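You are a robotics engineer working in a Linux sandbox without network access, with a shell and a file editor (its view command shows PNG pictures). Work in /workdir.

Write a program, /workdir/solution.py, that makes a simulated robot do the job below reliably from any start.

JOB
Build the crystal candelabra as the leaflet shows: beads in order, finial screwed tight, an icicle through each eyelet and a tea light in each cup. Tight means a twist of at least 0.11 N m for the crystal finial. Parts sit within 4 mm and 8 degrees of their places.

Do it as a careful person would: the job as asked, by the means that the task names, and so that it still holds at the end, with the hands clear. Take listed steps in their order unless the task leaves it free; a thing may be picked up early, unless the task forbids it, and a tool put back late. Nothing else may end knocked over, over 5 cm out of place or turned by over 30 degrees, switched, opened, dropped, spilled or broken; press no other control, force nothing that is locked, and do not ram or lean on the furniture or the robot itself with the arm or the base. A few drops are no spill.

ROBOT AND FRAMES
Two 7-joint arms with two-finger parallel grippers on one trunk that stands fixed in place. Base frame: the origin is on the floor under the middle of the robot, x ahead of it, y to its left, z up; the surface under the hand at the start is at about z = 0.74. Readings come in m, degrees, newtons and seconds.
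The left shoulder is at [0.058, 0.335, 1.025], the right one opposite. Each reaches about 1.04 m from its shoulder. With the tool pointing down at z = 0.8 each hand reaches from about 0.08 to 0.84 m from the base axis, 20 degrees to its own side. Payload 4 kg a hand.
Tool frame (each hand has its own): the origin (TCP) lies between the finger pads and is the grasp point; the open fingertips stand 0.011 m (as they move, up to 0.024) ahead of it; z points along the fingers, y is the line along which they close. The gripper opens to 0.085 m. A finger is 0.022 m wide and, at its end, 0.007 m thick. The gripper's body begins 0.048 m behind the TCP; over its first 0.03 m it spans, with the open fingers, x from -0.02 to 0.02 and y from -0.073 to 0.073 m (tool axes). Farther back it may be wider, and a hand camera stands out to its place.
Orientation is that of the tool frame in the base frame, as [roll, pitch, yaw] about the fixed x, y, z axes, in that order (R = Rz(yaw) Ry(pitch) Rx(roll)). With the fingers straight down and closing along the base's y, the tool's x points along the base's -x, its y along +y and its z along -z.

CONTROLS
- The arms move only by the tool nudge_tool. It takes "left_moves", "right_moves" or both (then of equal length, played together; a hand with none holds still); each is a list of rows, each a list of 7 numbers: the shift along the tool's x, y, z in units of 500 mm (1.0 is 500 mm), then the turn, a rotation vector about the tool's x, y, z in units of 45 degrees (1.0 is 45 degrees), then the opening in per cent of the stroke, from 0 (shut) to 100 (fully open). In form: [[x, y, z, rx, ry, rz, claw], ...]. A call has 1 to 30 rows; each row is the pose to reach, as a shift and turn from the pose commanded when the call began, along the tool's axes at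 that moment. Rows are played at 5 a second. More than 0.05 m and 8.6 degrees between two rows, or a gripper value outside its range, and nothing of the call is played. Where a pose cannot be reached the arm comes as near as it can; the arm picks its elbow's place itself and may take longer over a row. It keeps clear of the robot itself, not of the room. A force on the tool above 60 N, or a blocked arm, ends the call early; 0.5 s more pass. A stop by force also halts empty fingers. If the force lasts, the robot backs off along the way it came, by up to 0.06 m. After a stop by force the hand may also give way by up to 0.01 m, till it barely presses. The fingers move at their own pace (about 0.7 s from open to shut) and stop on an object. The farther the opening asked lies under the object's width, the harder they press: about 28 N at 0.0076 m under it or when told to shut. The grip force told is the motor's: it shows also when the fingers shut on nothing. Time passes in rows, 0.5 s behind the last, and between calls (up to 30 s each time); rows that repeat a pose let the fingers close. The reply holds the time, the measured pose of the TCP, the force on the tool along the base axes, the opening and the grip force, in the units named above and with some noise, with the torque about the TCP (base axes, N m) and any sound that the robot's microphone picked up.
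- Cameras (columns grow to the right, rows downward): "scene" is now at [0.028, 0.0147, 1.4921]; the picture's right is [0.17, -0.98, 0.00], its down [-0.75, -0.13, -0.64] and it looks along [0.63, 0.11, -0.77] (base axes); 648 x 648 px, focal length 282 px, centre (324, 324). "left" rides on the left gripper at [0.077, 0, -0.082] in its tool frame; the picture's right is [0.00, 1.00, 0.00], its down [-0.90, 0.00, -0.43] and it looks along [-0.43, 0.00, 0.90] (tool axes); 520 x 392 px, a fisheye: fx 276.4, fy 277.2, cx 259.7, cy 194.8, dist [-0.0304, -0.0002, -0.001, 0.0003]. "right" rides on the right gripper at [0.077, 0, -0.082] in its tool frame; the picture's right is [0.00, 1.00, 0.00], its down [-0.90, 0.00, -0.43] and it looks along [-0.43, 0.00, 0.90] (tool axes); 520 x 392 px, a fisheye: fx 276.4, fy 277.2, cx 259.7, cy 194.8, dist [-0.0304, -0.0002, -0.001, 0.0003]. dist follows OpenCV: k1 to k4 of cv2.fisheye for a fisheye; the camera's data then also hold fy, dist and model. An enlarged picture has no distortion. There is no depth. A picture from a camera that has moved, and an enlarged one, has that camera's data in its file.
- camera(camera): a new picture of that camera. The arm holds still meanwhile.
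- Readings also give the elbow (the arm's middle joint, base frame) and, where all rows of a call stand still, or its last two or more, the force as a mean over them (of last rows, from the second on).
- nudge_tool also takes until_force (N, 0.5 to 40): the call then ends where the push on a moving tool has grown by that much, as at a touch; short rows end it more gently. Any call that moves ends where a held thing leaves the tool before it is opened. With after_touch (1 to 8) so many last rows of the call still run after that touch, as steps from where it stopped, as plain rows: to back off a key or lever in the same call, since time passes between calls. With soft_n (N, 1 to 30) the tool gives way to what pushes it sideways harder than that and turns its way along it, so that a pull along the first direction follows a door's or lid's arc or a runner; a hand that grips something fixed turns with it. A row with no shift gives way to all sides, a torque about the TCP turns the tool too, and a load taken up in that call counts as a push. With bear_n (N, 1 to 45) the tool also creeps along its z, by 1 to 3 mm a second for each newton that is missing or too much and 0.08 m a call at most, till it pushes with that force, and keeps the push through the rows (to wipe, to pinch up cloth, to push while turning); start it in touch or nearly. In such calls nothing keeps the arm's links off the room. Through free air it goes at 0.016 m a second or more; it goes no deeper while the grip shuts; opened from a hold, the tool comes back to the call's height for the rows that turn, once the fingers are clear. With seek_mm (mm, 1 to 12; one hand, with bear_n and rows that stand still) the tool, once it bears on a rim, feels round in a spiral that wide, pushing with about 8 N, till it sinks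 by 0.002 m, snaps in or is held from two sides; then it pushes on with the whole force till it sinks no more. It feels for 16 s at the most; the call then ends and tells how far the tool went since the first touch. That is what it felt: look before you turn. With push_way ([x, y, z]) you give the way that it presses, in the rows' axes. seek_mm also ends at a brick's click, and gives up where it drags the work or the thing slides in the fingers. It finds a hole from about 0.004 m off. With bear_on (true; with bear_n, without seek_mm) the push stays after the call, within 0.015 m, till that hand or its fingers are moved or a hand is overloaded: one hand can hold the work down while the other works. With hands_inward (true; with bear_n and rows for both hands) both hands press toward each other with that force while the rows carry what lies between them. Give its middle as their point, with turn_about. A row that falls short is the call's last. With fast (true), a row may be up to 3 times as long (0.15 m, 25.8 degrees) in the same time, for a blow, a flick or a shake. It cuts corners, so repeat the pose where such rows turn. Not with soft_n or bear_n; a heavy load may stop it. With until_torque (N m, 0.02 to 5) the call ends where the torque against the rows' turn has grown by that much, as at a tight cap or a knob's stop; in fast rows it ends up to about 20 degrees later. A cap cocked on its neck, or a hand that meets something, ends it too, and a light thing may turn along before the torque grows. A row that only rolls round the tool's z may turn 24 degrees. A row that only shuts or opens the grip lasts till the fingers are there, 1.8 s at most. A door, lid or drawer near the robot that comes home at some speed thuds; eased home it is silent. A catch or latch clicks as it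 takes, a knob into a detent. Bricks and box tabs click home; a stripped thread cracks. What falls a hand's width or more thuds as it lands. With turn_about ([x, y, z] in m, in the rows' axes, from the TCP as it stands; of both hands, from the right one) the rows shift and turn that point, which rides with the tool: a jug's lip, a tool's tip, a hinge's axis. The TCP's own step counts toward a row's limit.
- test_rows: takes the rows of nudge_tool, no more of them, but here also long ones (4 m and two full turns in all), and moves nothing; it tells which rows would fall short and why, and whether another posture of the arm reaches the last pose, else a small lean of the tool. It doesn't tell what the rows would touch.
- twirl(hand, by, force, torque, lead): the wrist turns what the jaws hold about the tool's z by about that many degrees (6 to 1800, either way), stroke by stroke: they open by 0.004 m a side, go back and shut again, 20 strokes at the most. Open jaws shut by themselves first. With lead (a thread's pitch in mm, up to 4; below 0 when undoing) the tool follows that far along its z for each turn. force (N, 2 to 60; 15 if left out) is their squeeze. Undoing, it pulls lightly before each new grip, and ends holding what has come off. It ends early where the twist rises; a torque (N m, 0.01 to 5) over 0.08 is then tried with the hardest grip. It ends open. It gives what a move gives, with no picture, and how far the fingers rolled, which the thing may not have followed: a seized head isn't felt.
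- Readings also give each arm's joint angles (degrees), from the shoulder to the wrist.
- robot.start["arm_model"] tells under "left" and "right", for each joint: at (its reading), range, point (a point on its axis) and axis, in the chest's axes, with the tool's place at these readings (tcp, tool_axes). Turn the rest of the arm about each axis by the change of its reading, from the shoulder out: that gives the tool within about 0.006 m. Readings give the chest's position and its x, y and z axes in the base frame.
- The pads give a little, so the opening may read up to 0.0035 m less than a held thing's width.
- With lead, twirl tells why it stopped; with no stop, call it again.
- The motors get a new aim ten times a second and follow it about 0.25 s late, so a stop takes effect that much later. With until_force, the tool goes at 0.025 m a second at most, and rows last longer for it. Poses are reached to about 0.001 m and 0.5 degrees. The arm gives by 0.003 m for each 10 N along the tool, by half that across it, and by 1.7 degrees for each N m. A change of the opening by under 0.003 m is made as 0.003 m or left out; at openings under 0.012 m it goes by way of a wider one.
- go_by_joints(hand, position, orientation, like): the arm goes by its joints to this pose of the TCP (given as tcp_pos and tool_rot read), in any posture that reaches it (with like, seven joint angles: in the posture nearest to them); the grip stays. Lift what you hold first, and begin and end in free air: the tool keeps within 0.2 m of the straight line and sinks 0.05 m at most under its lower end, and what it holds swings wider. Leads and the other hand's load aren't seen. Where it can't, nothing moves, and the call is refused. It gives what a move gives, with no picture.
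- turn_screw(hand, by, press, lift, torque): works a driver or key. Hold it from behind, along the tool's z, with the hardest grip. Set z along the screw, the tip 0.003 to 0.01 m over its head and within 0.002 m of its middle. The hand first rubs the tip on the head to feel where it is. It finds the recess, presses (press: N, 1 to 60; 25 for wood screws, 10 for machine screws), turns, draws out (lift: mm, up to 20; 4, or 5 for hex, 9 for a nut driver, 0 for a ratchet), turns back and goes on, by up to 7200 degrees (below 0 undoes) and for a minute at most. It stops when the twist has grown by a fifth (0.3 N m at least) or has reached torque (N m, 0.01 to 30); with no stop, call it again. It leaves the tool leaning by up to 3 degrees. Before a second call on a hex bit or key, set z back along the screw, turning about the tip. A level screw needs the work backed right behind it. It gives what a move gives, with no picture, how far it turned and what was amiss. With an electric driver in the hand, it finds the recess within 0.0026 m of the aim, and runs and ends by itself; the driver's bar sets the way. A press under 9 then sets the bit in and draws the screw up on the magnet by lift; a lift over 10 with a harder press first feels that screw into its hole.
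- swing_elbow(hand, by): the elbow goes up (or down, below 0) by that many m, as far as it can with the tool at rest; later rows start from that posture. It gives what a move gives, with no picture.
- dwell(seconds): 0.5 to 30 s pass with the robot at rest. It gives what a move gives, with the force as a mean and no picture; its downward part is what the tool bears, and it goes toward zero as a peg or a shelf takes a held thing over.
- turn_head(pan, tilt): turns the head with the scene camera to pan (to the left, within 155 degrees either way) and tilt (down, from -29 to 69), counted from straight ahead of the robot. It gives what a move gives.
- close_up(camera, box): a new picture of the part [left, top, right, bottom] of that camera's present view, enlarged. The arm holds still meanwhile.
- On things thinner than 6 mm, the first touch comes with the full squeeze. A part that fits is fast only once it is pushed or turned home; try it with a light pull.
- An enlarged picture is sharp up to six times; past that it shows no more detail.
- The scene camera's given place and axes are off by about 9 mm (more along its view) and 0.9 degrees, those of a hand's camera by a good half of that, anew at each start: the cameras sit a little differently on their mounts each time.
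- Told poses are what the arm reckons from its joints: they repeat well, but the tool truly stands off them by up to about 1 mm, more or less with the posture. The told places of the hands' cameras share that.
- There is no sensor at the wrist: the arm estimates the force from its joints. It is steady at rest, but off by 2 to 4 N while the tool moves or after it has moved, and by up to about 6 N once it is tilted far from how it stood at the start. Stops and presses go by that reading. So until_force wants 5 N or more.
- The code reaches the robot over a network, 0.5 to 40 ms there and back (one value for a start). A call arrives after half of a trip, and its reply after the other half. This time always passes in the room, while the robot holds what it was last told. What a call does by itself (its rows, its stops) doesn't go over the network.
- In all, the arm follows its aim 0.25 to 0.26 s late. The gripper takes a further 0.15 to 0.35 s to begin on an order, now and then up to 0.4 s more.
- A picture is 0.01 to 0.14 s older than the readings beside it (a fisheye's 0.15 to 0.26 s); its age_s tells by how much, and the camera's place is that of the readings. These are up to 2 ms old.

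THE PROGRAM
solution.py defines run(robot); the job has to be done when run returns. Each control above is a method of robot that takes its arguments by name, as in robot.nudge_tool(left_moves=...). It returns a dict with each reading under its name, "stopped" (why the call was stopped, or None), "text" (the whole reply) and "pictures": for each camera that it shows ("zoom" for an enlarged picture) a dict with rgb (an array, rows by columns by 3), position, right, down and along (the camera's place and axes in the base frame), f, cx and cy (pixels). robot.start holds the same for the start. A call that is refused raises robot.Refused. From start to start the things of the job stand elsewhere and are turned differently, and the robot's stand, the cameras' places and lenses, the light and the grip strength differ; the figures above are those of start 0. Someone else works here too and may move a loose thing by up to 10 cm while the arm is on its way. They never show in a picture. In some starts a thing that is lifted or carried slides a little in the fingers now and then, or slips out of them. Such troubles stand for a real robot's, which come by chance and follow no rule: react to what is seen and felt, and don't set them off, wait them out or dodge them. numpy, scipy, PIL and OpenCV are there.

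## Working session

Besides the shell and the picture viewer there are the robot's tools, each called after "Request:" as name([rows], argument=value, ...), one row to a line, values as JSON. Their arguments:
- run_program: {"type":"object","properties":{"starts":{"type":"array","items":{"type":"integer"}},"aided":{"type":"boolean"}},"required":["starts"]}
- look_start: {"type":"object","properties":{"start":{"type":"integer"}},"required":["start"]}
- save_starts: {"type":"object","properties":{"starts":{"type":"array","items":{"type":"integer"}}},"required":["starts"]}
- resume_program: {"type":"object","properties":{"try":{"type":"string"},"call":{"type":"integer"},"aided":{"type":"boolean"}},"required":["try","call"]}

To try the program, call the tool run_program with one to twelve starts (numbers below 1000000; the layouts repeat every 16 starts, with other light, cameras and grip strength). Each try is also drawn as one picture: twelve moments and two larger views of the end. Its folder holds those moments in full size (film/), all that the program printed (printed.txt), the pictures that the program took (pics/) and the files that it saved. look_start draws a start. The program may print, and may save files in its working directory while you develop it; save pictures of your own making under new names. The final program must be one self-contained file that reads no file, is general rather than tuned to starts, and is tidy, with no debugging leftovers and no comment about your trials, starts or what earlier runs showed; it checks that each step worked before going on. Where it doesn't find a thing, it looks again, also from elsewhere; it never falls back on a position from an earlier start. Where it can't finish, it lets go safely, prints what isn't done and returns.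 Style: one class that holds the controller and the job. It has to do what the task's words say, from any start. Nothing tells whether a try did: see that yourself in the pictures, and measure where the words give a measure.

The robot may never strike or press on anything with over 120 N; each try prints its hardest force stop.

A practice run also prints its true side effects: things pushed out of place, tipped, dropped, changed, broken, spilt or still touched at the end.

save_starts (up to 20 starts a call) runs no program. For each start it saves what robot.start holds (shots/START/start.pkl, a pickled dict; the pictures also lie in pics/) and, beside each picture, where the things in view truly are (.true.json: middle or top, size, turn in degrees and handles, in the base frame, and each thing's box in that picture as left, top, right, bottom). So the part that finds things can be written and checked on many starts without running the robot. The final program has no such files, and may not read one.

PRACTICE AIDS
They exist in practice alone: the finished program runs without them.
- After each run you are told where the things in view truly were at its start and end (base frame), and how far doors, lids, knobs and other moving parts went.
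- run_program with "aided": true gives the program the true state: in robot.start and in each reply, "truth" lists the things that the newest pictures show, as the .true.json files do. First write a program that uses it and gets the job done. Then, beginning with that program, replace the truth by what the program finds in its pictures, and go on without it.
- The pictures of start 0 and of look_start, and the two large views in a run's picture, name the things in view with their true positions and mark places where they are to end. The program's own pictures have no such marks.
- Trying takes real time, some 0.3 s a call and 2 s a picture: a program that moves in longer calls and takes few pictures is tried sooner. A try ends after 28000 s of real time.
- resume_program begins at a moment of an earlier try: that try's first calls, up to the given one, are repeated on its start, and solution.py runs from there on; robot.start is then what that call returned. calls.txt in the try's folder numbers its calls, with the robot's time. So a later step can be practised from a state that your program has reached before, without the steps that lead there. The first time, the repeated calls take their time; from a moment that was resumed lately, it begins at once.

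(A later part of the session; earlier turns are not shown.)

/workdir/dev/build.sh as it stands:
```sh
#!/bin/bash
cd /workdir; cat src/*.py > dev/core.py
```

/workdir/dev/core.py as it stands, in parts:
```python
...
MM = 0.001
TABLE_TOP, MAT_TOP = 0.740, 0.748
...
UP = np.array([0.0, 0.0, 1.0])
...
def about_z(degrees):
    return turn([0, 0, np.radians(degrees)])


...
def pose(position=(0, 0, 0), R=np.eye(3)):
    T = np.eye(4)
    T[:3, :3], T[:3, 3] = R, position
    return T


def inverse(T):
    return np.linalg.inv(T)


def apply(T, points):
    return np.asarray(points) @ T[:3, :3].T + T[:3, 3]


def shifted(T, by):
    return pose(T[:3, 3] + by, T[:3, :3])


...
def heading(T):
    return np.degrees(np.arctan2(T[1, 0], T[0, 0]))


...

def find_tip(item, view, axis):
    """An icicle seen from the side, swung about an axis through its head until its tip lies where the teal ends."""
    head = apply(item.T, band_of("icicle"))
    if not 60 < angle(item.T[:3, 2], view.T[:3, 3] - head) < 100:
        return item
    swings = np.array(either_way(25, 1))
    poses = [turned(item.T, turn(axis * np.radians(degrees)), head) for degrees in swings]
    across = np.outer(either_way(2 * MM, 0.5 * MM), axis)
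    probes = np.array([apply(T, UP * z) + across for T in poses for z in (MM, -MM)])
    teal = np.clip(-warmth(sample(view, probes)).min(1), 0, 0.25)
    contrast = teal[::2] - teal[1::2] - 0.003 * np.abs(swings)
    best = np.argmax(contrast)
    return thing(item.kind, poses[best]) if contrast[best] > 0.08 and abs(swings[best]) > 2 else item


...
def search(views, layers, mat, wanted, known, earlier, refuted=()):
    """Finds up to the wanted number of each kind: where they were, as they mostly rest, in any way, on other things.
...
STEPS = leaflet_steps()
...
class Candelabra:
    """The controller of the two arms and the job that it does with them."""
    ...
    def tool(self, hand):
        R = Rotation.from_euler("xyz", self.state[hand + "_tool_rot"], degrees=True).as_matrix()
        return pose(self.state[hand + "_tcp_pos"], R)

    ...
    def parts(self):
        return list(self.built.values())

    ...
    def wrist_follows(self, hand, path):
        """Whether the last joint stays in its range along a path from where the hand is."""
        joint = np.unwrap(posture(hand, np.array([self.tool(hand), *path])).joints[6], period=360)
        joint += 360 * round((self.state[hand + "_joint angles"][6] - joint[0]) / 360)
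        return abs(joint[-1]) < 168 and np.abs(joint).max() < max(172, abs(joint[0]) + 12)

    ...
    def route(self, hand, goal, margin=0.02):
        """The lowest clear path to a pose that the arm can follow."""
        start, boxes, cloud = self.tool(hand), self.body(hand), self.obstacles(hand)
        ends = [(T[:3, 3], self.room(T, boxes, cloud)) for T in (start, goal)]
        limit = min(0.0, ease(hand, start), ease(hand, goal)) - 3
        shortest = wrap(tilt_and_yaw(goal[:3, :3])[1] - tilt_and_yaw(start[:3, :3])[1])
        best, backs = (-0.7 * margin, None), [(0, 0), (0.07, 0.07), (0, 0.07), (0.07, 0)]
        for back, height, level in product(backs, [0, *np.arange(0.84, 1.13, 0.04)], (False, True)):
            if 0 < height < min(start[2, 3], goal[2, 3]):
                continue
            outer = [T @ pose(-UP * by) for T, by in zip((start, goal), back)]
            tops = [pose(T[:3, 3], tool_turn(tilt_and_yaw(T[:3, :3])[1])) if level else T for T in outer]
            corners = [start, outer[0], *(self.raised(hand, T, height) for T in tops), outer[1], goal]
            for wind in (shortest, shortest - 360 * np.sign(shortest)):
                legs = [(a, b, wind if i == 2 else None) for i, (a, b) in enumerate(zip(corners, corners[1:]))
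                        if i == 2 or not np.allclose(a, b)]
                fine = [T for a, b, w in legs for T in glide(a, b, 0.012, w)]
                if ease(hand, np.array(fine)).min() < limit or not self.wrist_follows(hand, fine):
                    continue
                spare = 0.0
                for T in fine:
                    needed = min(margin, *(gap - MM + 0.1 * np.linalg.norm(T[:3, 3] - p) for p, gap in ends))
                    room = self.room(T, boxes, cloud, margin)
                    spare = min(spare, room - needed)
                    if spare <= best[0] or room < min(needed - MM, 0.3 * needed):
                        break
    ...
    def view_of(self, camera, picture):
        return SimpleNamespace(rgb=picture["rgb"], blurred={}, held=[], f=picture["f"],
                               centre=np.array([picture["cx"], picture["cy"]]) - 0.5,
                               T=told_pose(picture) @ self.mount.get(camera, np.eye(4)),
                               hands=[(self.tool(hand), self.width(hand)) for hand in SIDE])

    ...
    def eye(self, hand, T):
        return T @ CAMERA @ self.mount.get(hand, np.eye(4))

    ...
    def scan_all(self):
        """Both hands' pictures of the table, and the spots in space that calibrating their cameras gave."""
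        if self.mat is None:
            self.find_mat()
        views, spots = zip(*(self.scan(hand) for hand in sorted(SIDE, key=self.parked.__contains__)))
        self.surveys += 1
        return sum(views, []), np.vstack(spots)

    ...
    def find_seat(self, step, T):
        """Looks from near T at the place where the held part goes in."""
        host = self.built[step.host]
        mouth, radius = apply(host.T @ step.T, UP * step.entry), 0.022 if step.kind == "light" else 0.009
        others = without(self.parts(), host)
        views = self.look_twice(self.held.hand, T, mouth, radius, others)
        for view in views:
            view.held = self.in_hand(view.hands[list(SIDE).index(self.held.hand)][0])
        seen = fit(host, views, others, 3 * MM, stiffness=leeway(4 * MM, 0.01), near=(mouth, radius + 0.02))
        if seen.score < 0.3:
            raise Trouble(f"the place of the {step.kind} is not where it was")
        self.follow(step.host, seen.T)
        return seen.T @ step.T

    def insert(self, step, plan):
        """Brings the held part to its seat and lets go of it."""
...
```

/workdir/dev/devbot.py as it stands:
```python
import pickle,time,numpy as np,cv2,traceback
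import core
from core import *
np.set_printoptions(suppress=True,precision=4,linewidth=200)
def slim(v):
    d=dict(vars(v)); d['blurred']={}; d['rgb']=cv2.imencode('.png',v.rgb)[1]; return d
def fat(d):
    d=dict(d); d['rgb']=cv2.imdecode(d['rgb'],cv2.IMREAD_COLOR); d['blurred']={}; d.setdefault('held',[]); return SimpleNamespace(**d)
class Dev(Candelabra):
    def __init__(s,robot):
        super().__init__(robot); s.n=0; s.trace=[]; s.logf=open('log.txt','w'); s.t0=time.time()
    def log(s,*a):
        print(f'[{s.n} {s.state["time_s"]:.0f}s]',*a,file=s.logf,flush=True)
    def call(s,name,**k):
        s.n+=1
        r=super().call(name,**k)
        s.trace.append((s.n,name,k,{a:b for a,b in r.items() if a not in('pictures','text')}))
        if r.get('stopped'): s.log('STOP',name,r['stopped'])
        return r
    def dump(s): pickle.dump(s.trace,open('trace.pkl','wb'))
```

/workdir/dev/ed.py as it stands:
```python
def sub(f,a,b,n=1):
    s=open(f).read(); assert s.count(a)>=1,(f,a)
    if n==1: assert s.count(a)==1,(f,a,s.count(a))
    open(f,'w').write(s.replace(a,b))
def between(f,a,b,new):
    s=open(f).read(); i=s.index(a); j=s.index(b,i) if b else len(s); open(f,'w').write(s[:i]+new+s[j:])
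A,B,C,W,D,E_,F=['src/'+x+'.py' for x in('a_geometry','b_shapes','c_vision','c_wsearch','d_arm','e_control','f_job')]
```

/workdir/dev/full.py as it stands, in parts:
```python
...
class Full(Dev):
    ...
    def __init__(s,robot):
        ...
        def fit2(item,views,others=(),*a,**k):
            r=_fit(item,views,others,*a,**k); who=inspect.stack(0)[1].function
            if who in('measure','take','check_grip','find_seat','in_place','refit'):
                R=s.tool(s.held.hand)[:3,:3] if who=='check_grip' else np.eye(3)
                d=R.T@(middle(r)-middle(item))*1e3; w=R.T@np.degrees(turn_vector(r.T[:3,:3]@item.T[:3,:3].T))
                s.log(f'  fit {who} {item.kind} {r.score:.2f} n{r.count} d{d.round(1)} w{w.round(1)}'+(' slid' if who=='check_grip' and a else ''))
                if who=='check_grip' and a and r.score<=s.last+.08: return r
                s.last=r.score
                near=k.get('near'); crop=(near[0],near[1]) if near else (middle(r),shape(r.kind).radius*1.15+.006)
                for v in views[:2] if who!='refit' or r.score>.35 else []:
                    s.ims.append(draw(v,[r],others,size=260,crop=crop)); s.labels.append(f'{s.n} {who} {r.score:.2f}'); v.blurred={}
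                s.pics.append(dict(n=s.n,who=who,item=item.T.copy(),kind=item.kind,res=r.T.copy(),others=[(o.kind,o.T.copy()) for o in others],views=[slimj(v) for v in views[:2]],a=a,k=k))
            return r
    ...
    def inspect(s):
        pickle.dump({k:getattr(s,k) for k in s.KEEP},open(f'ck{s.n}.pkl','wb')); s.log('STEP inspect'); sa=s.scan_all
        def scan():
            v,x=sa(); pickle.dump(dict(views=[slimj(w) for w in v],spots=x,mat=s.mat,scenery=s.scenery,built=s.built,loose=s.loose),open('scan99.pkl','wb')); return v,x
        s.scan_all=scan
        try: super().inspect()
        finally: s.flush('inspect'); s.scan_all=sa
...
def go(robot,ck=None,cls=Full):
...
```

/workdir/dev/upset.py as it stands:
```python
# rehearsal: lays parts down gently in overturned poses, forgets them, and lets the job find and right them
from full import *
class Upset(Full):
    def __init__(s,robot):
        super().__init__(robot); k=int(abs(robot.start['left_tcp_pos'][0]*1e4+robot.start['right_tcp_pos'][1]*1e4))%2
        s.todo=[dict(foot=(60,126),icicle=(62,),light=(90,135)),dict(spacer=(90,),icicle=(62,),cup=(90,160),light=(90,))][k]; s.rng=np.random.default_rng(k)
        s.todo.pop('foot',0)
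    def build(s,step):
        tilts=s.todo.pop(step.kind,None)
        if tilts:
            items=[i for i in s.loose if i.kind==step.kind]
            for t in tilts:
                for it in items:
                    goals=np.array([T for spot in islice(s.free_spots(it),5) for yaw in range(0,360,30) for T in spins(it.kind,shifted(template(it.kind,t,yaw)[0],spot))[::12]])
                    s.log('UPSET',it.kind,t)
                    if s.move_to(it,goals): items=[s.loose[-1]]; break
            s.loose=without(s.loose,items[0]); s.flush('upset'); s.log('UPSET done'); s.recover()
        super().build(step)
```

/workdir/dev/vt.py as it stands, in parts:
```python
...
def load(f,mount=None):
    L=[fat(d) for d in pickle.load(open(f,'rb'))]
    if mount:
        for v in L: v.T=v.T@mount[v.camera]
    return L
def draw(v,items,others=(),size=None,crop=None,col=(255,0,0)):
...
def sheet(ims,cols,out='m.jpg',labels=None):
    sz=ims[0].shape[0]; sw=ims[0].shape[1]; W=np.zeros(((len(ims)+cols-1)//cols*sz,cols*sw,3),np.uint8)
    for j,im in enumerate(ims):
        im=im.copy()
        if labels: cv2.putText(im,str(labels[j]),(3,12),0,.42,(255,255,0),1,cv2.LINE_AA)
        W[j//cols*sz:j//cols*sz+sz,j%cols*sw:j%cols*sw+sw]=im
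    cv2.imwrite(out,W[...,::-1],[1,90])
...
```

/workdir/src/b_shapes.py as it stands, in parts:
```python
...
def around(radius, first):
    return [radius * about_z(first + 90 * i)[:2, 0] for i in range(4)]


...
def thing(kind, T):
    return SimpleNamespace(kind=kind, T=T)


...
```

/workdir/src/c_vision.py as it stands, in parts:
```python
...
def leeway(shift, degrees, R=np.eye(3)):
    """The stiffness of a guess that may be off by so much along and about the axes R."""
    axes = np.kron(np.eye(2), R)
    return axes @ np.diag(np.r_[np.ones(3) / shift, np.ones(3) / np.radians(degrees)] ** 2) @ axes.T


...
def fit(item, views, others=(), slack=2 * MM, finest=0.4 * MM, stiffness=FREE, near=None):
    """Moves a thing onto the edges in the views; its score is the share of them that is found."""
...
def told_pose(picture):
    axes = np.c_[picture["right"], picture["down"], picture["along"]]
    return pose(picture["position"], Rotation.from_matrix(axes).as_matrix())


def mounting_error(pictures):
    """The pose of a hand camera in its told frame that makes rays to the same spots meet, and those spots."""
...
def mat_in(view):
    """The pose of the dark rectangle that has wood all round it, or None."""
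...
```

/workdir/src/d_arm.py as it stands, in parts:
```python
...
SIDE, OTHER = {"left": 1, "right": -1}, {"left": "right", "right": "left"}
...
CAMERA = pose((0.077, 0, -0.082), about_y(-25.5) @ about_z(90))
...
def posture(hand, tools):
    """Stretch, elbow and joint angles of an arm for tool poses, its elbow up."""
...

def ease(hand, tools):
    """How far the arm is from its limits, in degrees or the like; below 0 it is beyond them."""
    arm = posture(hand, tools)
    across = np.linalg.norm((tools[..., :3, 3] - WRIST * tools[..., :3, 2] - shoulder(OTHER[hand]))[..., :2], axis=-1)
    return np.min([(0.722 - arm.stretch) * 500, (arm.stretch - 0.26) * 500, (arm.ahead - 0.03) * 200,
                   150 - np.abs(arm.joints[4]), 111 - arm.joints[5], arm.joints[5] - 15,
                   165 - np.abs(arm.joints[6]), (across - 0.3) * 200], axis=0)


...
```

View /workdir/runs/024_start68/pics/001_scene.png

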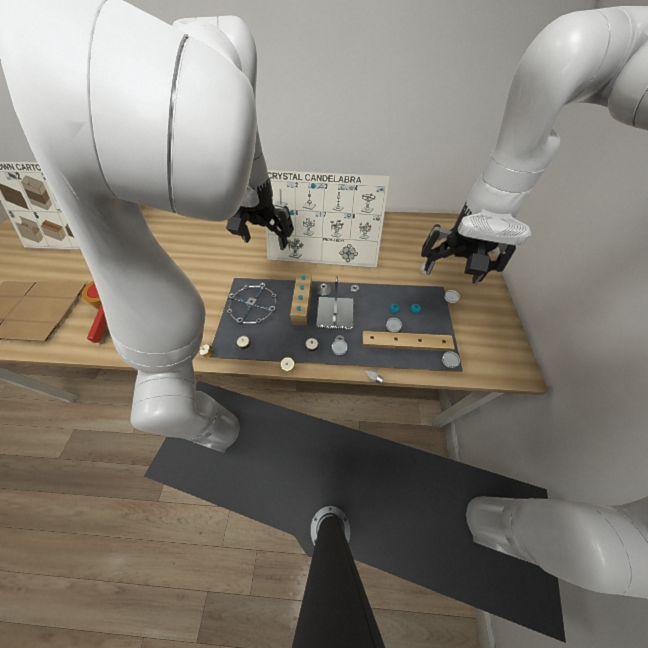

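Request:
save_starts(starts=[2000,2001,2002,2003,2004,2005,2006,2007,2008,2009,2010,2011,2012,2013,2014,2015,2016,2017,2018,2019])

```text
shots/2000: start.pkl, pics/000_scene.true.json, pics/000_right.true.json, pics/000_left.true.json
shots/2001: start.pkl, pics/000_scene.true.json, pics/000_right.true.json, pics/000_left.true.json
shots/2002: start.pkl, pics/000_scene.true.json, pics/000_right.true.json, pics/000_left.true.json
shots/2003: start.pkl, pics/000_scene.true.json, pics/000_right.true.json, pics/000_left.true.json
shots/2004: start.pkl, pics/000_scene.true.json, pics/000_right.true.json, pics/000_left.true.json
shots/2005: start.pkl, pics/000_scene.true.json, pics/000_right.true.json, pics/000_left.true.json
shots/2006: start.pkl, pics/000_scene.true.json, pics/000_right.true.json, pics/000_left.true.json
shots/2007: start.pkl, pics/000_scene.true.json, pics/000_right.true.json, pics/000_left.true.json
shots/2008: start.pkl, pics/000_scene.true.json, pics/000_right.true.json, pics/000_left.true.json
shots/2009: start.pkl, pics/000_scene.true.json, pics/000_right.true.json, pics/000_left.true.json
shots/2010: start.pkl, pics/000_scene.true.json, pics/000_right.true.json, pics/000_left.true.json
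shots/2011: start.pkl, pics/000_scene.true.json, pics/000_right.true.json, pics/000_left.true.json
shots/2012: start.pkl, pics/000_scene.true.json, pics/000_right.true.json, pics/000_left.true.json
shots/2013: start.pkl, pics/000_scene.true.json, pics/000_right.true.json, pics/000_left.true.json
shots/2014: start.pkl, pics/000_scene.true.json, pics/000_right.true.json, pics/000_left.true.json
shots/2015: start.pkl, pics/000_scene.true.json, pics/000_right.true.json, pics/000_left.true.json
shots/2016: start.pkl, pics/000_scene.true.json, pics/000_right.true.json, pics/000_left.true.json
shots/2017: start.pkl, pics/000_scene.true.json, pics/000_right.true.json, pics/000_left.true.json
shots/2018: start.pkl, pics/000_scene.true.json, pics/000_right.true.json, pics/000_left.true.json
shots/2019: start.pkl, pics/000_scene.true.json, pics/000_right.true.json, pics/000_left.true.json
```

Request:
save_starts(starts=[2020,2021,2022,2023,2024,2025,2026,2027,2028,2029,2030,2031,2032,2033,2034,2035,2036,2037,2038,2039])

```text
shots/2020: start.pkl, pics/000_scene.true.json, pics/000_right.true.json, pics/000_left.true.json
shots/2021: start.pkl, pics/000_scene.true.json, pics/000_right.true.json, pics/000_left.true.json
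shots/2022: start.pkl, pics/000_scene.true.json, pics/000_right.true.json, pics/000_left.true.json
shots/2023: start.pkl, pics/000_scene.true.json, pics/000_right.true.json, pics/000_left.true.json
shots/2024: start.pkl, pics/000_scene.true.json, pics/000_right.true.json, pics/000_left.true.json
shots/2025: start.pkl, pics/000_scene.true.json, pics/000_right.true.json, pics/000_left.true.json
shots/2026: start.pkl, pics/000_scene.true.json, pics/000_right.true.json, pics/000_left.true.json
shots/2027: start.pkl, pics/000_scene.true.json, pics/000_right.true.json, pics/000_left.true.json
shots/2028: start.pkl, pics/000_scene.true.json, pics/000_right.true.json, pics/000_left.true.json
shots/2029: start.pkl, pics/000_scene.true.json, pics/000_right.true.json, pics/000_left.true.json
shots/2030: start.pkl, pics/000_scene.true.json, pics/000_right.true.json, pics/000_left.true.json
shots/2031: start.pkl, pics/000_scene.true.json, pics/000_right.true.json, pics/000_left.true.json
shots/2032: start.pkl, pics/000_scene.true.json, pics/000_right.true.json, pics/000_left.true.json
shots/2033: start.pkl, pics/000_scene.true.json, pics/000_right.true.json, pics/000_left.true.json
shots/2034: start.pkl, pics/000_scene.true.json, pics/000_right.true.json, pics/000_left.true.json
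shots/2035: start.pkl, pics/000_scene.true.json, pics/000_right.true.json, pics/000_left.true.json
shots/2036: start.pkl, pics/000_scene.true.json, pics/000_right.true.json, pics/000_left.true.json
shots/2037: start.pkl, pics/000_scene.true.json, pics/000_right.true.json, pics/000_left.true.json
shots/2038: start.pkl, pics/000_scene.true.json, pics/000_right.true.json, pics/000_left.true.json
shots/2039: start.pkl, pics/000_scene.true.json, pics/000_right.true.json, pics/000_left.true.json
```

```bash
cd /workdir && cat > /tmp/post.py <<'E'
import sys,glob; sys.path.insert(0,'dev')
from dry import *
for n in sorted((int(d.split('/')[-1]) for d in glob.glob('shots/*')),key=lambda n:(n%16,n)):
    st=pickle.load(open(f'shots/{n}/start.pkl','rb'))
    c=Candelabra(SimpleNamespace(start=st,Refused=Refused))
    m=mat_in(c.view_of('scene',st['pictures']['scene']))
    f=lambda h:' '.join(f'{x:.0f}' for x in np.array(st[h+'_joint angles'])[[0,2,4,6]])+f' m{posture(h,c.tool(h)).joints[6]:.0f}'
    print(n%16,n,None if m is None else f'{m[0,3]:.2f} {m[1,3]:.2f} {heading(m):.0f}','L',f('left'),'R',f('right'))
E
python /tmp/post.py
```

```text
0 0 0.57 0.06 1 L -16 -56 25 143 m158 R -0 -41 15 139 m158
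0 2000 0.57 0.06 1 L -33 -64 23 150 m165 R 4 -31 9 145 m159
0 2016 0.58 0.04 2 L 1 -33 10 145 m148 R -7 -44 22 143 m166
0 2032 0.57 0.06 2 L 0 -33 10 146 m148 R -10 -50 23 142 m167
1 1 0.60 -0.08 -4 L 9 -33 20 139 m147 R 36 66 -29 -147 m-169
1 2001 0.60 -0.05 -4 L 25 -23 7 131 m131 R 38 67 -31 -150 m-173
1 2017 0.59 -0.08 -4 L 10 -32 13 138 m142 R -48 -79 26 150 m-177
1 2033 0.58 -0.05 -3 L 10 -29 10 141 m144 R 39 67 -30 -149 m-171
2 2 0.60 -0.02 15 L -0 -39 21 142 m152 R -40 -72 32 149 m-176
2 2002 0.60 -0.03 13 L -10 -48 23 143 m155 R -44 -85 36 138 m-179
2 2018 0.61 -0.05 12 L 5 -37 20 140 m150 R -27 -64 27 143 m174
2 2034 0.61 -0.03 14 L -6 -43 22 142 m154 R -39 -83 39 134 m179
3 3 0.59 0.08 -1 L -35 -74 36 136 m163 R 2 -36 11 143 m159
3 19 0.60 0.07 -1 L -34 -79 33 140 m164 R 6 -30 9 144 m158
3 35 0.60 0.10 0 L -26 -66 31 139 m160 R -1 -38 19 143 m164
3 2003 0.60 0.09 -1 L -15 -29 8 165 m166 R -19 -50 20 149 m172
3 2019 0.61 0.08 -1 L -33 -74 33 138 m163 R -12 -49 13 143 m162
3 2035 0.60 0.09 -2 L -15 -50 22 145 m158 R -0 -42 14 140 m158
4 4 0.48 0.12 13 L 20 55 -27 -146 m-175 R 19 -22 9 140 m152
4 68 0.48 0.12 14 L 59 83 -25 -154 m170 R 11 -27 9 142 m156
4 2004 0.48 0.15 14 L -42 -79 35 139 m166 R 41 -4 2 135 m142
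4 2020 0.46 0.15 14 L -25 -40 19 163 m173 R 14 -24 8 142 m155
4 2036 0.49 0.14 14 L 21 55 -20 -145 m-171 R 16 -22 8 142 m155
5 5 0.58 -0.00 3 L 1 -37 11 142 m147 R -37 -75 29 144 m178
5 21 0.58 -0.03 3 L -0 -35 10 145 m148 R 38 71 -26 -150 m-170
5 37 0.58 -0.02 4 L 22 -17 7 142 m141 R -34 -72 29 144 m177
5 2005 0.60 -0.05 4 L 2 -37 20 142 m151 R -27 -66 27 144 m174
5 2021 0.59 -0.02 4 L -2 -42 22 141 m152 R 42 67 -27 -152 m-173
5 2037 0.57 -0.03 4 L 4 -32 9 144 m147 R -31 -69 32 139 m175
6 6 0.48 0.00 -4 L 0 -37 12 142 m147 R -40 -81 39 142 m-177
6 2006 0.48 -0.00 -5 L -1 -40 20 143 m153 R -41 -73 25 150 m-180
6 2022 0.49 0.00 -4 L 2 -36 11 143 m147 R -36 -80 40 138 m-180
6 2038 0.47 0.00 -4 L -11 -50 26 140 m155 R -39 -82 37 136 m179
7 7 0.50 -0.03 -9 L 6 -34 13 139 m144 R 27 59 -32 -150 m-170
7 2007 0.52 -0.02 -10 L -15 -47 21 147 m158 R -34 -70 17 144 m168
7 2023 0.50 -0.06 -9 L -10 -41 19 147 m157 R -23 -64 32 137 m172
7 2039 0.52 -0.03 -10 L 7 -33 12 140 m144 R -34 -70 29 143 m177
8 8 0.56 0.07 7 L -3 -39 19 144 m154 R -5 -40 11 145 m161
8 2008 0.60 0.07 7 L 1 -33 9 146 m148 R -9 -46 23 142 m167
8 2024 0.59 0.06 7 L -18 -57 28 140 m157 R -22 -50 22 149 m176
9 9 0.59 -0.07 -8 L 14 -22 8 143 m144 R -32 -68 30 142 m176
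9 2009 0.56 -0.07 -8 L 15 -25 9 141 m143 R -32 -69 31 140 m176
9 2025 0.58 -0.05 -8 L 15 -21 7 144 m144 R -42 -86 40 134 m-180
10 10 0.55 0.18 14 L -17 -40 16 154 m162 R 2 -37 20 142 m162
10 2010 0.53 0.17 14 L -40 -66 21 154 m169 R -3 -38 19 145 m166
10 2026 0.55 0.18 14 L -15 -31 9 163 m165 R -2 -40 12 143 m160
11 11 0.46 0.03 -2 L -12 -52 27 139 m155 R 34 66 -30 -150 m-171
11 2011 0.44 0.05 -3 L -6 -41 19 145 m155 R 26 52 -27 -154 m-171
11 2027 0.45 0.03 -3 L -11 -50 25 141 m155 R -38 -74 28 146 m179
12 12 0.57 -0.00 -8 L -19 -55 27 141 m158 R -18 -52 24 144 m171
12 2012 0.57 -0.01 -8 L -1 -40 20 142 m152 R -17 -51 21 147 m171
12 2028 0.58 -0.00 -8 L -10 -41 19 148 m157 R -7 -43 13 143 m162
13 13 0.61 -0.04 -12 L 5 -32 10 144 m147 R -30 -63 14 146 m167
13 2013 0.62 -0.04 -12 L 20 -20 8 140 m141 R 31 56 -27 -154 m-172
13 2029 0.63 -0.04 -14 L -0 -39 12 141 m147 R -33 -69 17 144 m168
14 14 0.49 0.02 -6 L -30 -65 26 146 m163 R -0 -39 13 141 m159
14 2014 0.51 0.03 -7 L -10 -43 21 145 m157 R -31 -72 37 134 m175
14 2030 0.51 0.02 -7 L -0 -33 9 147 m149 R -8 -44 21 144 m168
15 15 0.55 -0.06 -9 L 22 -18 7 140 m140 R 50 81 -22 -147 m-167
15 2015 0.56 -0.08 -7 L 20 -20 8 141 m142 R 34 65 -24 -145 m-164
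15 2031 0.56 -0.03 -8 L 10 -32 13 138 m142 R 36 70 -26 -144 m-165
```

```bash
cd /workdir && cat > /tmp/e2.py <<'E'
import sys; sys.path.insert(0,'dev')
from ed import *
sub(D,'''def ease(hand, tools):
''','''def ease(hand, tools, last_joint=165):
''')
sub(D,'165 - np.abs(arm.joints[6])','last_joint - np.abs(arm.joints[6])')
sub(E_,'''        limit = min(0.0, ease(hand, start), ease(hand, goal)) - 3
''','''        limit = min(0.0, *ease(hand, np.array([start, goal]), np.inf)) - 3
''')
sub(E_,'ease(hand, np.array(fine)).min() < limit','ease(hand, np.array(fine), np.inf).min() < limit')
sub(E_,'max(172, abs(joint[0]) + 12)','max(168, abs(joint[0]) + 8)')
E
python /tmp/e2.py; bash dev/build.sh; cat > dev/opening.py <<'E'
import sys,glob; sys.path.insert(0,'/workdir/dev')
from dry import *
class O(Dry):
    def __init__(s,st):
        Candelabra.__init__(s,SimpleNamespace(start=st,Refused=Refused)); s.rows=s.calls=s.looks=0; s.grasp=None; s.mount={h:np.eye(4) for h in SIDE}
    def zoom(s,*a): return 1
out=[]
for n in sorted((int(d.split('/')[-1]) for d in glob.glob('shots/*')),key=lambda n:(n%16,n)):
    st=pickle.load(open(f'shots/{n}/start.pkl','rb')); c=O(st); c.mat=mat_in(c.view_of('scene',st['pictures']['scene']))
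    try: out.append(f'{n}:'+','.join(str(len(c.scan_all()[0])) for _ in range(3)))
    except Trouble as e: out.append(f'{n}: {e}')
print(' '.join(out))
E
time python dev/opening.py
```

```text
0:82,70,82 2000:82,70,82 2016:82,70,82 2032:82,70,82 1:82,70,82 2001:82,70,82 2017:82,70,82 2033:82,70,82 2:82,71,82 2002:82,70,82 2018:82,70,82 2034:82,70,82 3:82,70,82 19:82,70,82 35:81,70,81 2003:81,70,82 2019:81,70,82 2035:81,70,82 4:82,75,82 68:82,76,82 2004:82,75,82 2020:83,76,82 2036:82,75,82 5:82,70,82 21:82,70,82 37:82,70,82 2005:82,70,82 2021:82,70,82 2037:82,70,82 6:82,75,82 2006:82,75,82 2022:82,74,82 2038:82,77,82 7:82,73,82 2007:82,73,82 2023:82,73,82 2039:82,73,82 8:82,70,82 2008:82,70,82 2024:82,70,82 9:82,70,82 2009:82,70,82 2025:82,70,82 10:80,74,81 2010:81,74,81 2026:80,71,81 11:82,77,82 2011:82,78,82 2027:82,77,82 12:82,70,82 2012:82,70,82 2028:82,70,82 13:82,70,81 2013:81,70,81 2029:81,70,81 14:82,74,82 2014:82,73,82 2030:82,73,82 15:82,71,82 2015:82,70,82 2031:82,71,82
real	1m0.735s
user	0m56.134s
sys	0m6.979s
```

```bash
cd /workdir && cat > /tmp/cl.py <<'E'
import sys
L=[l.split() for l in open(f'/workdir/runs/{sys.argv[1]}/calls.txt')]
# surveys = bursts of >=4 close_ups
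b=[];i=0
while i<len(L):
    j=i
    while j<len(L) and L[j][3]=='close_up': j+=1
    if j-i>=4:
        if b and i-b[-1][1]<14: b[-1][1]=j
        else: b.append([i,j])
    i=j+1
print(b)
E
python /tmp/cl.py 024_start70; ls runs/024_start70/pics | sed -n '1p;$p'; ls runs/024_start70/pics | wc -l; cat dev/mont.py
```

```text
[[8, 121], [199, 298], [475, 577], [870, 972], [1013, 1113], [1238, 1347], [1432, 1539]]
000_left.json
999_zoom.png
1542
import sys,glob
from PIL import Image,ImageDraw
# usage: mont.py out cols size files...
out,cols,sz=sys.argv[1],int(sys.argv[2]),int(sys.argv[3]); fs=sys.argv[4:]
rows=(len(fs)+cols-1)//cols
W=Image.new('RGB',(cols*sz,rows*sz))
for i,f in enumerate(fs):
    im=Image.open(f).convert('RGB'); k=sz/max(im.size); im=im.resize((int(im.size[0]*k),int(im.size[1]*k)),Image.LANCZOS)
    ImageDraw.Draw(im).text((3,3),f.split('/')[-1][:-4],fill=(255,0,0))
    W.paste(im,((i%cols)*sz,(i//cols)*sz))
W.save(out,quality=92)
```

```bash
cd /workdir && P=runs/024_start70/pics; F=$(ls $P | grep -E '^4[3-7][0-9]_zoom.png' | awk -F_ '$1<475' | tail -8); echo $F; python dev/mont.py m.jpg 4 330 $(for f in $F; do echo $P/$f; done)
```

```text
445_zoom.png 448_zoom.png 455_zoom.png 457_zoom.png 459_zoom.png 465_zoom.png 467_zoom.png 473_zoom.png
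```

View /workdir/m.jpg

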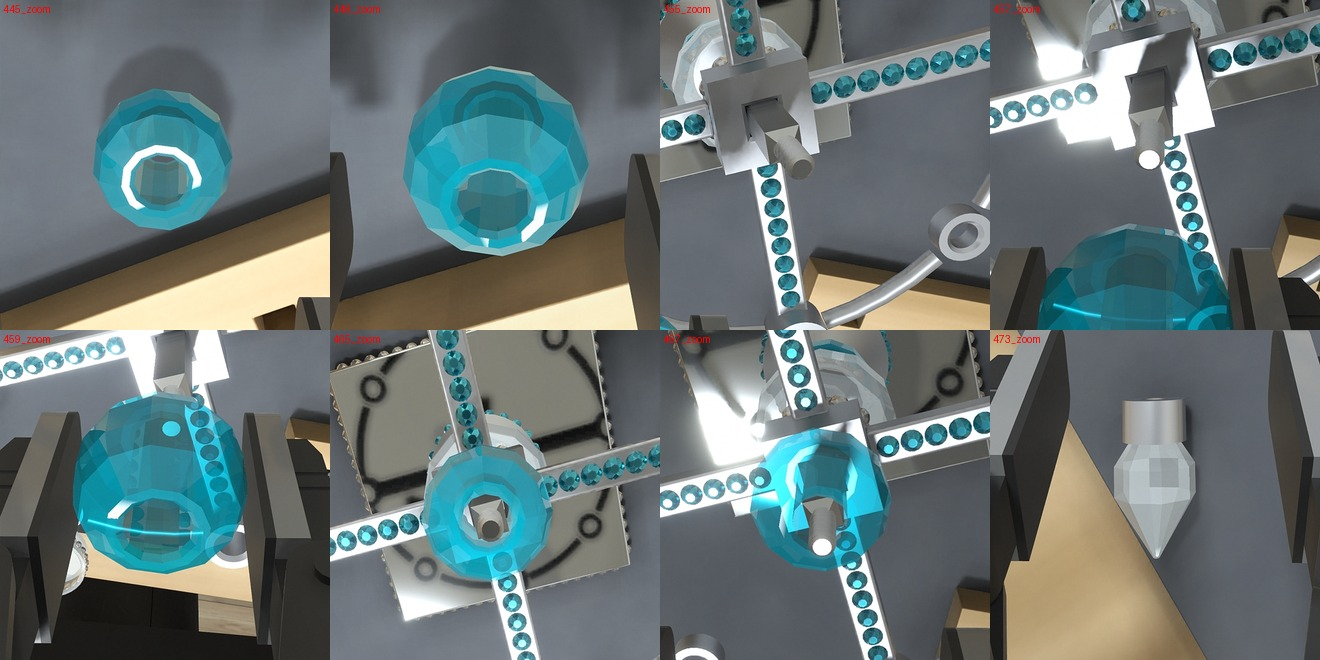

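```bash
cd /workdir && P=runs/024_start70/pics; ls $P | grep -E '^(4[7-9]|5[0-9])[0-9]_zoom.png' | cut -d_ -f1 | tr '\n' ' '; sed -n '440,480p' runs/024_start70/calls.txt | awk '{printf "%s:%s ",$1,substr($4,1,2)}'
```

```text
473 475 478 486 493 495 498 504 506 517 518 519 520 521 522 525 526 527 528 529 530 532 533 534 535 536 537 539 540 541 542 543 544 548 549 550 551 552 553 557 558 559 560 561 562 565 566 567 568 569 573 574 575 576 577 578 580 581 582 583 584 585 587 588 589 590 591 592 594 595 596 597 598 599 440:nu 441:nu 442:nu 443:nu 444:nu 445:nu 446:nu 447:cl 448:nu 449:nu 450:nu 451:nu 452:nu 453:cl 454:nu 455:cl 456:nu 457:nu 458:cl 459:nu 460:nu 461:nu 462:nu 463:nu 464:cl 465:nu 466:cl 467:nu 468:nu 469:nu 470:nu 471:nu 472:nu 473:nu 474:nu 475:nu 476:cl 477:cl 478:cl 479:cl 480:cl 
```

```bash
cd /workdir && P=runs/024_start70/pics; F="504 506 $(ls $P | grep -E '^6[1-5][0-9]_zoom.png' | cut -d_ -f1 | awk '$1>618' | head -6)"; echo $F; python dev/mont.py m.jpg 4 330 $(for f in $F; do echo $P/${f}_zoom.png; done)
```

```text
504 506 619 620 627 629 633 635
```

View /workdir/m.jpg

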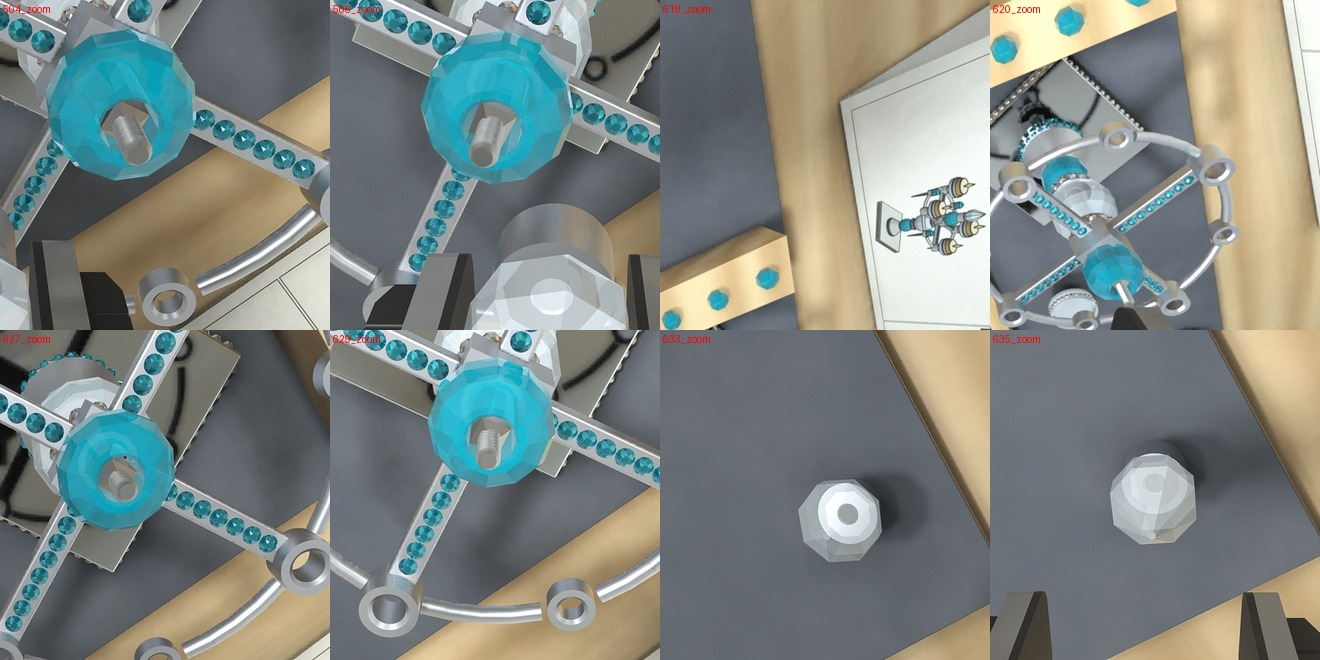

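```bash
cd /workdir && cat > dev/stats.py <<'E'
import glob,re,collections,sys,numpy as np
S=collections.defaultdict(list)
for d in sorted(glob.glob('/workdir/runs/0*_start*/log.txt')):
    if int(d.split('/')[-2][:3])<int(sys.argv[1]): continue
    step=''
    for l in open(d):
        if ' STEP ' in l: step=' '.join(l.split()[3:5]); step=step if step.split()[0] in('2','7') else step.split()[-1]
        m=re.search(r'fit (\w+) (\w+) ([\d.]+) n(\d+)',l)
        if m and 'slid' not in l: S[m[1],m[2],step if m[1]=='find_seat' else ''].append(float(m[3]))
for k in sorted(S): v=np.sort(S[k]); print(*k,len(v),v[:4],f'med {np.median(v):.2f}')
E
python dev/stats.py 21
```

```text
check_grip ball  17 [0.6  0.62 0.64 0.67] med 0.71
check_grip bead  36 [0.61 0.73 0.73 0.74] med 0.82
check_grip crown  19 [0.61 0.62 0.64 0.64] med 0.67
check_grip cup  48 [0.59 0.62 0.63 0.66] med 0.76
check_grip finial  49 [0.35 0.41 0.48 0.49] med 0.67
check_grip foot  32 [0.52 0.53 0.54 0.55] med 0.65
check_grip icicle  74 [0.28 0.42 0.44 0.45] med 0.62
check_grip light  50 [0.77 0.78 0.78 0.79] med 0.82
check_grip spacer  39 [0.69 0.71 0.74 0.75] med 0.80
find_seat base 2 bead 18 [0.54 0.57 0.6  0.61] med 0.65
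find_seat base 7 bead 16 [0.55 0.61 0.63 0.64] med 0.66
find_seat base ball 17 [0.52 0.54 0.54 0.56] med 0.60
find_seat base crown 17 [0.51 0.51 0.53 0.54] med 0.62
find_seat base finial 16 [0.62 0.63 0.63 0.63] med 0.67
find_seat base foot 28 [0.55 0.55 0.58 0.59] med 0.68
find_seat base spacer 36 [0.38 0.39 0.49 0.5 ] med 0.62
find_seat crown cup 48 [0.59 0.59 0.59 0.6 ] med 0.71
find_seat crown icicle 64 [0.57 0.59 0.6  0.61] med 0.72
find_seat cup light 46 [0.59 0.62 0.63 0.64] med 0.71
in_place ball  17 [0.52 0.54 0.55 0.58] med 0.67
in_place bead  34 [0.52 0.55 0.6  0.61] med 0.70
in_place crown  17 [0.06 0.49 0.5  0.5 ] med 0.55
in_place cup  93 [0.12 0.5  0.55 0.56] med 0.68
in_place finial  34 [0.54 0.54 0.54 0.54] med 0.67
in_place foot  18 [0.53 0.54 0.54 0.55] med 0.60
in_place icicle  107 [0.13 0.13 0.18 0.46] med 0.63
in_place light  90 [0.32 0.51 0.53 0.56] med 0.76
in_place spacer  34 [0.55 0.56 0.58 0.58] med 0.68
measure ball  19 [0.39 0.47 0.51 0.54] med 0.70
measure bead  37 [0.63 0.65 0.67 0.67] med 0.73
measure crown  18 [0.42 0.47 0.48 0.5 ] med 0.51
measure cup  51 [0.42 0.54 0.61 0.61] med 0.72
measure finial  56 [0.5  0.5  0.55 0.56] med 0.64
measure foot  22 [0.56 0.57 0.6  0.6 ] med 0.68
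measure icicle  73 [0.5  0.5  0.51 0.52] med 0.63
measure light  53 [0.02 0.49 0.5  0.52] med 0.73
measure spacer  42 [0.02 0.1  0.13 0.18] med 0.73
refit base  535 [0.04 0.04 0.07 0.08] med 0.22
refit crown  201 [0.42 0.44 0.46 0.46] med 0.62
take ball  19 [0.01 0.45 0.46 0.49] med 0.68
take bead  37 [0.7  0.71 0.72 0.73] med 0.79
take crown  18 [0.49 0.53 0.53 0.54] med 0.58
take cup  51 [0.03 0.51 0.54 0.59] med 0.75
take finial  50 [0.37 0.43 0.44 0.45] med 0.63
take foot  22 [0.   0.35 0.54 0.56] med 0.64
take icicle  69 [0.   0.32 0.45 0.48] med 0.58
take light  52 [0.58 0.69 0.69 0.69] med 0.79
take spacer  38 [0.75 0.75 0.76 0.77] med 0.81
```

```bash
cd /workdir && cat runs/024_start70/pics/504_zoom.json | cut -c1-600; echo; cat > dev/raw.py <<'E'
# views from the pictures that a run saved by itself
from vt import *
import json,glob
def pic(run,name):
    p=json.load(open(f'/workdir/runs/{run}/pics/{name}.json')); p['rgb']=cv2.imread(f'/workdir/runs/{run}/pics/{name}.png')[...,::-1].copy(); return p
def mounts(run):
    return {h:mounting_error([pic(run,f.split('/')[-1][:-4]) for f in sorted(glob.glob(f'/workdir/runs/{run}/pics/*_{h}.png'))[1:]])[0] for h in SIDE}
def view(run,n,mount,w=.03):
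    p=pic(run,f'{n:03d}_zoom')
    return SimpleNamespace(rgb=p['rgb'],blurred={},held=[],f=p['f'],centre=np.array([p['cx'],p['cy']])-.5,T=told_pose(p)@mount,hands=[(told_pose(p)@inverse(CAMERA),w)])
E
cat > /tmp/a.py <<'E'
import sys; sys.path.insert(0,'dev')
from raw import *
run='024_start70'; M=mounts(run)
B=pose([.525,-.004,MAT_TOP],about_z(111)); base=thing('base',B); parts=[thing(s.kind,B@s.T) for s in STEPS[:7]]
ims=[]
for h in SIDE:
  for ns in ((455,457),(504,506)):
    vs=[view(run,n,M[h]) for n in ns]
    for v in vs: v.hands=[]
    mouth=apply(B,UP*.183); o=parts[:6] if ns[0]<500 else parts
    r=fit(base,vs,o,3*MM,stiffness=leeway(4*MM,.01),near=(mouth,.029)); print(h,ns,vs[0].T[:3,3],round(r.score,2),r.count,((r.T-B)[:3,3]*1e3).round(1))
    ims+=[draw(v,[r],o,size=330,crop=(mouth,.02)) for v in vs]
sheet(ims,4)
E
python /tmp/a.py
```

```text
{"position": [0.4523, 0.013, 1.0669], "right": [0.6763, 0.7366, 0.0047], "down": [0.6635, -0.612, 0.4302], "along": [0.3197, -0.2878, -0.9027], "f": 1189.6, "cx": -31.8, "cy": 234.8, "age_s": 0.182}

left (455, 457) [0.5661 0.0469 1.0505] 0.25 201 [-0.7  3.6 -3.5]
left (504, 506) [0.4468 0.0083 1.0618] 0.33 114 [-0.9  3.  -5.4]
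right (455, 457) [0.5666 0.0367 1.0572] 0.68 187 [2.4 0.5 1.3]
right (504, 506) [0.4542 0.0153 1.0686] 0.65 168 [-0.7 -0.9  1.1]
```

View /workdir/m.jpg

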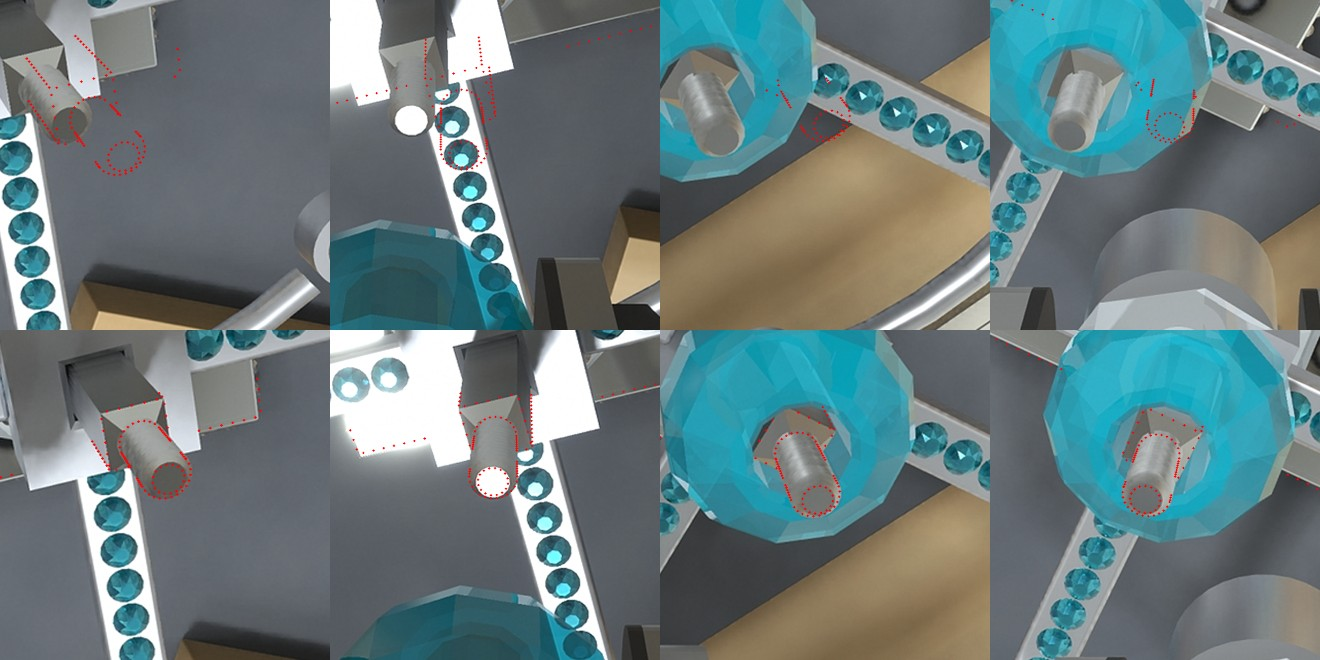

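```bash
cd /workdir && cat > /tmp/e3.py <<'E'
import sys; sys.path.insert(0,'dev')
from ed import *
sub(W,'''def find_tip(item''','''def find_detail(item, views, others, near):
    """Shifts a thing onto its edges near a point, starting also from all round it if they do not fit at once."""
    fits = []
    for at in [(0, 0), *around(3.5 * MM, 0), *around(5 * MM, 45)]:
        guess = thing(item.kind, shifted(item.T, [*at, 0]))
        fits.append(fit(guess, views, others, 3 * MM, stiffness=leeway(4 * MM, 0.01), near=near))
        if fits[0].score > 0.55:
            break
    return max(fits, key=lambda found: found.score - np.linalg.norm(found.T - item.T) / 0.1)


def find_tip(item''')
sub(F,'seen = fit(host, views, others, 3 * MM, stiffness=leeway(4 * MM, 0.01), near=(mouth, radius + 0.02))','seen = find_detail(host, views, others, (mouth, radius + 0.02))')
sub('dev/full.py',"who=inspect.stack(0)[1].function","who=inspect.stack(0)[1].function.replace('find_detail','find_seat')")
E
python /tmp/e3.py; bash dev/build.sh; cat > /tmp/a.py <<'E'
import sys; sys.path.insert(0,'dev')
from raw import *
import glob
run='024_start70'; M=mounts(run)
B=pose([.5274,-.0035,MAT_TOP+.0013],about_z(111)); base=thing('base',B); parts=[thing(s.kind,B@s.T) for s in STEPS[:7]]
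vs=[view(run,n,M['right']) for n in (504,506)]; mouth=apply(B,UP*.183)
for r in fit(base,vs,parts,3*MM,stiffness=leeway(4*MM,.01),near=(mouth,.029)),find_detail(base,vs,parts,(mouth,.029)): print(round(r.score,2),r.count,r.T[:3,3])
# perturbation test on logged seats
rng=np.random.default_rng(0); res=[]
for f in sorted(glob.glob('runs/023_start6[03]/s??.pkl')):
    for e in pickle.load(open(f,'rb')):
        if e['who']!='find_seat': continue
        d=about_z(rng.uniform(0,360))[:,0]*4.5*MM; vs=[fat(v) for v in e['views']]
        it=thing(e['kind'],shifted(e['res'],d)); dd=it.T[:3,3]-e['item'][:3,3]; o=[thing(k,shifted(T,dd)) for k,T in e['others']]; near=(e['k']['near'][0]+dd,e['k']['near'][1])
        a=fit(it,vs,o,3*MM,stiffness=leeway(4*MM,.01),near=near); b=find_detail(it,vs,o,near)
        res.append([np.linalg.norm((x.T-e['res'])[:2,3])*1e3 for x in(a,b)]+[a.score,b.score])
res=np.array(res); print(len(res),(res[:,:2]>1).sum(0),res[(res[:,:2]>1).any(1)].round(2))
E
python /tmp/a.py
```

```text
0.28 168 [ 0.5268 -0.0056  0.7507]
0.65 145 [ 0.5244 -0.0049  0.7492]
40 [13  0] [[10.42  0.03  0.32  0.63]
 [ 4.58  0.01  0.22  0.68]
 [ 2.42  0.05  0.3   0.64]
 [ 3.42  0.02  0.28  0.6 ]
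 [ 1.08  0.    0.41  0.77]
 [ 4.32  0.01  0.24  0.76]
 [ 4.09  0.06  0.19  0.69]
 [ 5.99  0.01  0.17  0.56]
 [ 4.31  0.03  0.16  0.54]
 [ 3.8   0.02  0.23  0.66]
 [ 4.28  0.01  0.24  0.74]
 [ 3.22  0.01  0.24  0.65]
 [ 4.18  0.01  0.18  0.66]]
```

```bash
cd /workdir && sed -i "/s.todo.pop('foot',0)/d" dev/upset.py && cat > solution.py <<'E'
import sys
sys.path.insert(0,'/workdir/dev')
from upset import *
def run(robot): go(robot,cls=Upset)
E
python - <<'E'
import pickle
for n in [68]+list(range(2000,2016)):
    s=pickle.load(open(f'/workdir/shots/{n}/start.pkl','rb')); print(n,n%16,int(abs(s['left_tcp_pos'][0]*1e4+s['right_tcp_pos'][1]*1e4))%2,end=' | ')
E
```

```text
68 4 1 | 2000 0 0 | 2001 1 0 | 2002 2 1 | 2003 3 0 | 2004 4 1 | 2005 5 0 | 2006 6 0 | 2007 7 0 | 2008 8 1 | 2009 9 0 | 2010 10 1 | 2011 11 1 | 2012 12 0 | 2013 13 0 | 2014 14 1 | 2015 15 1 | 
```

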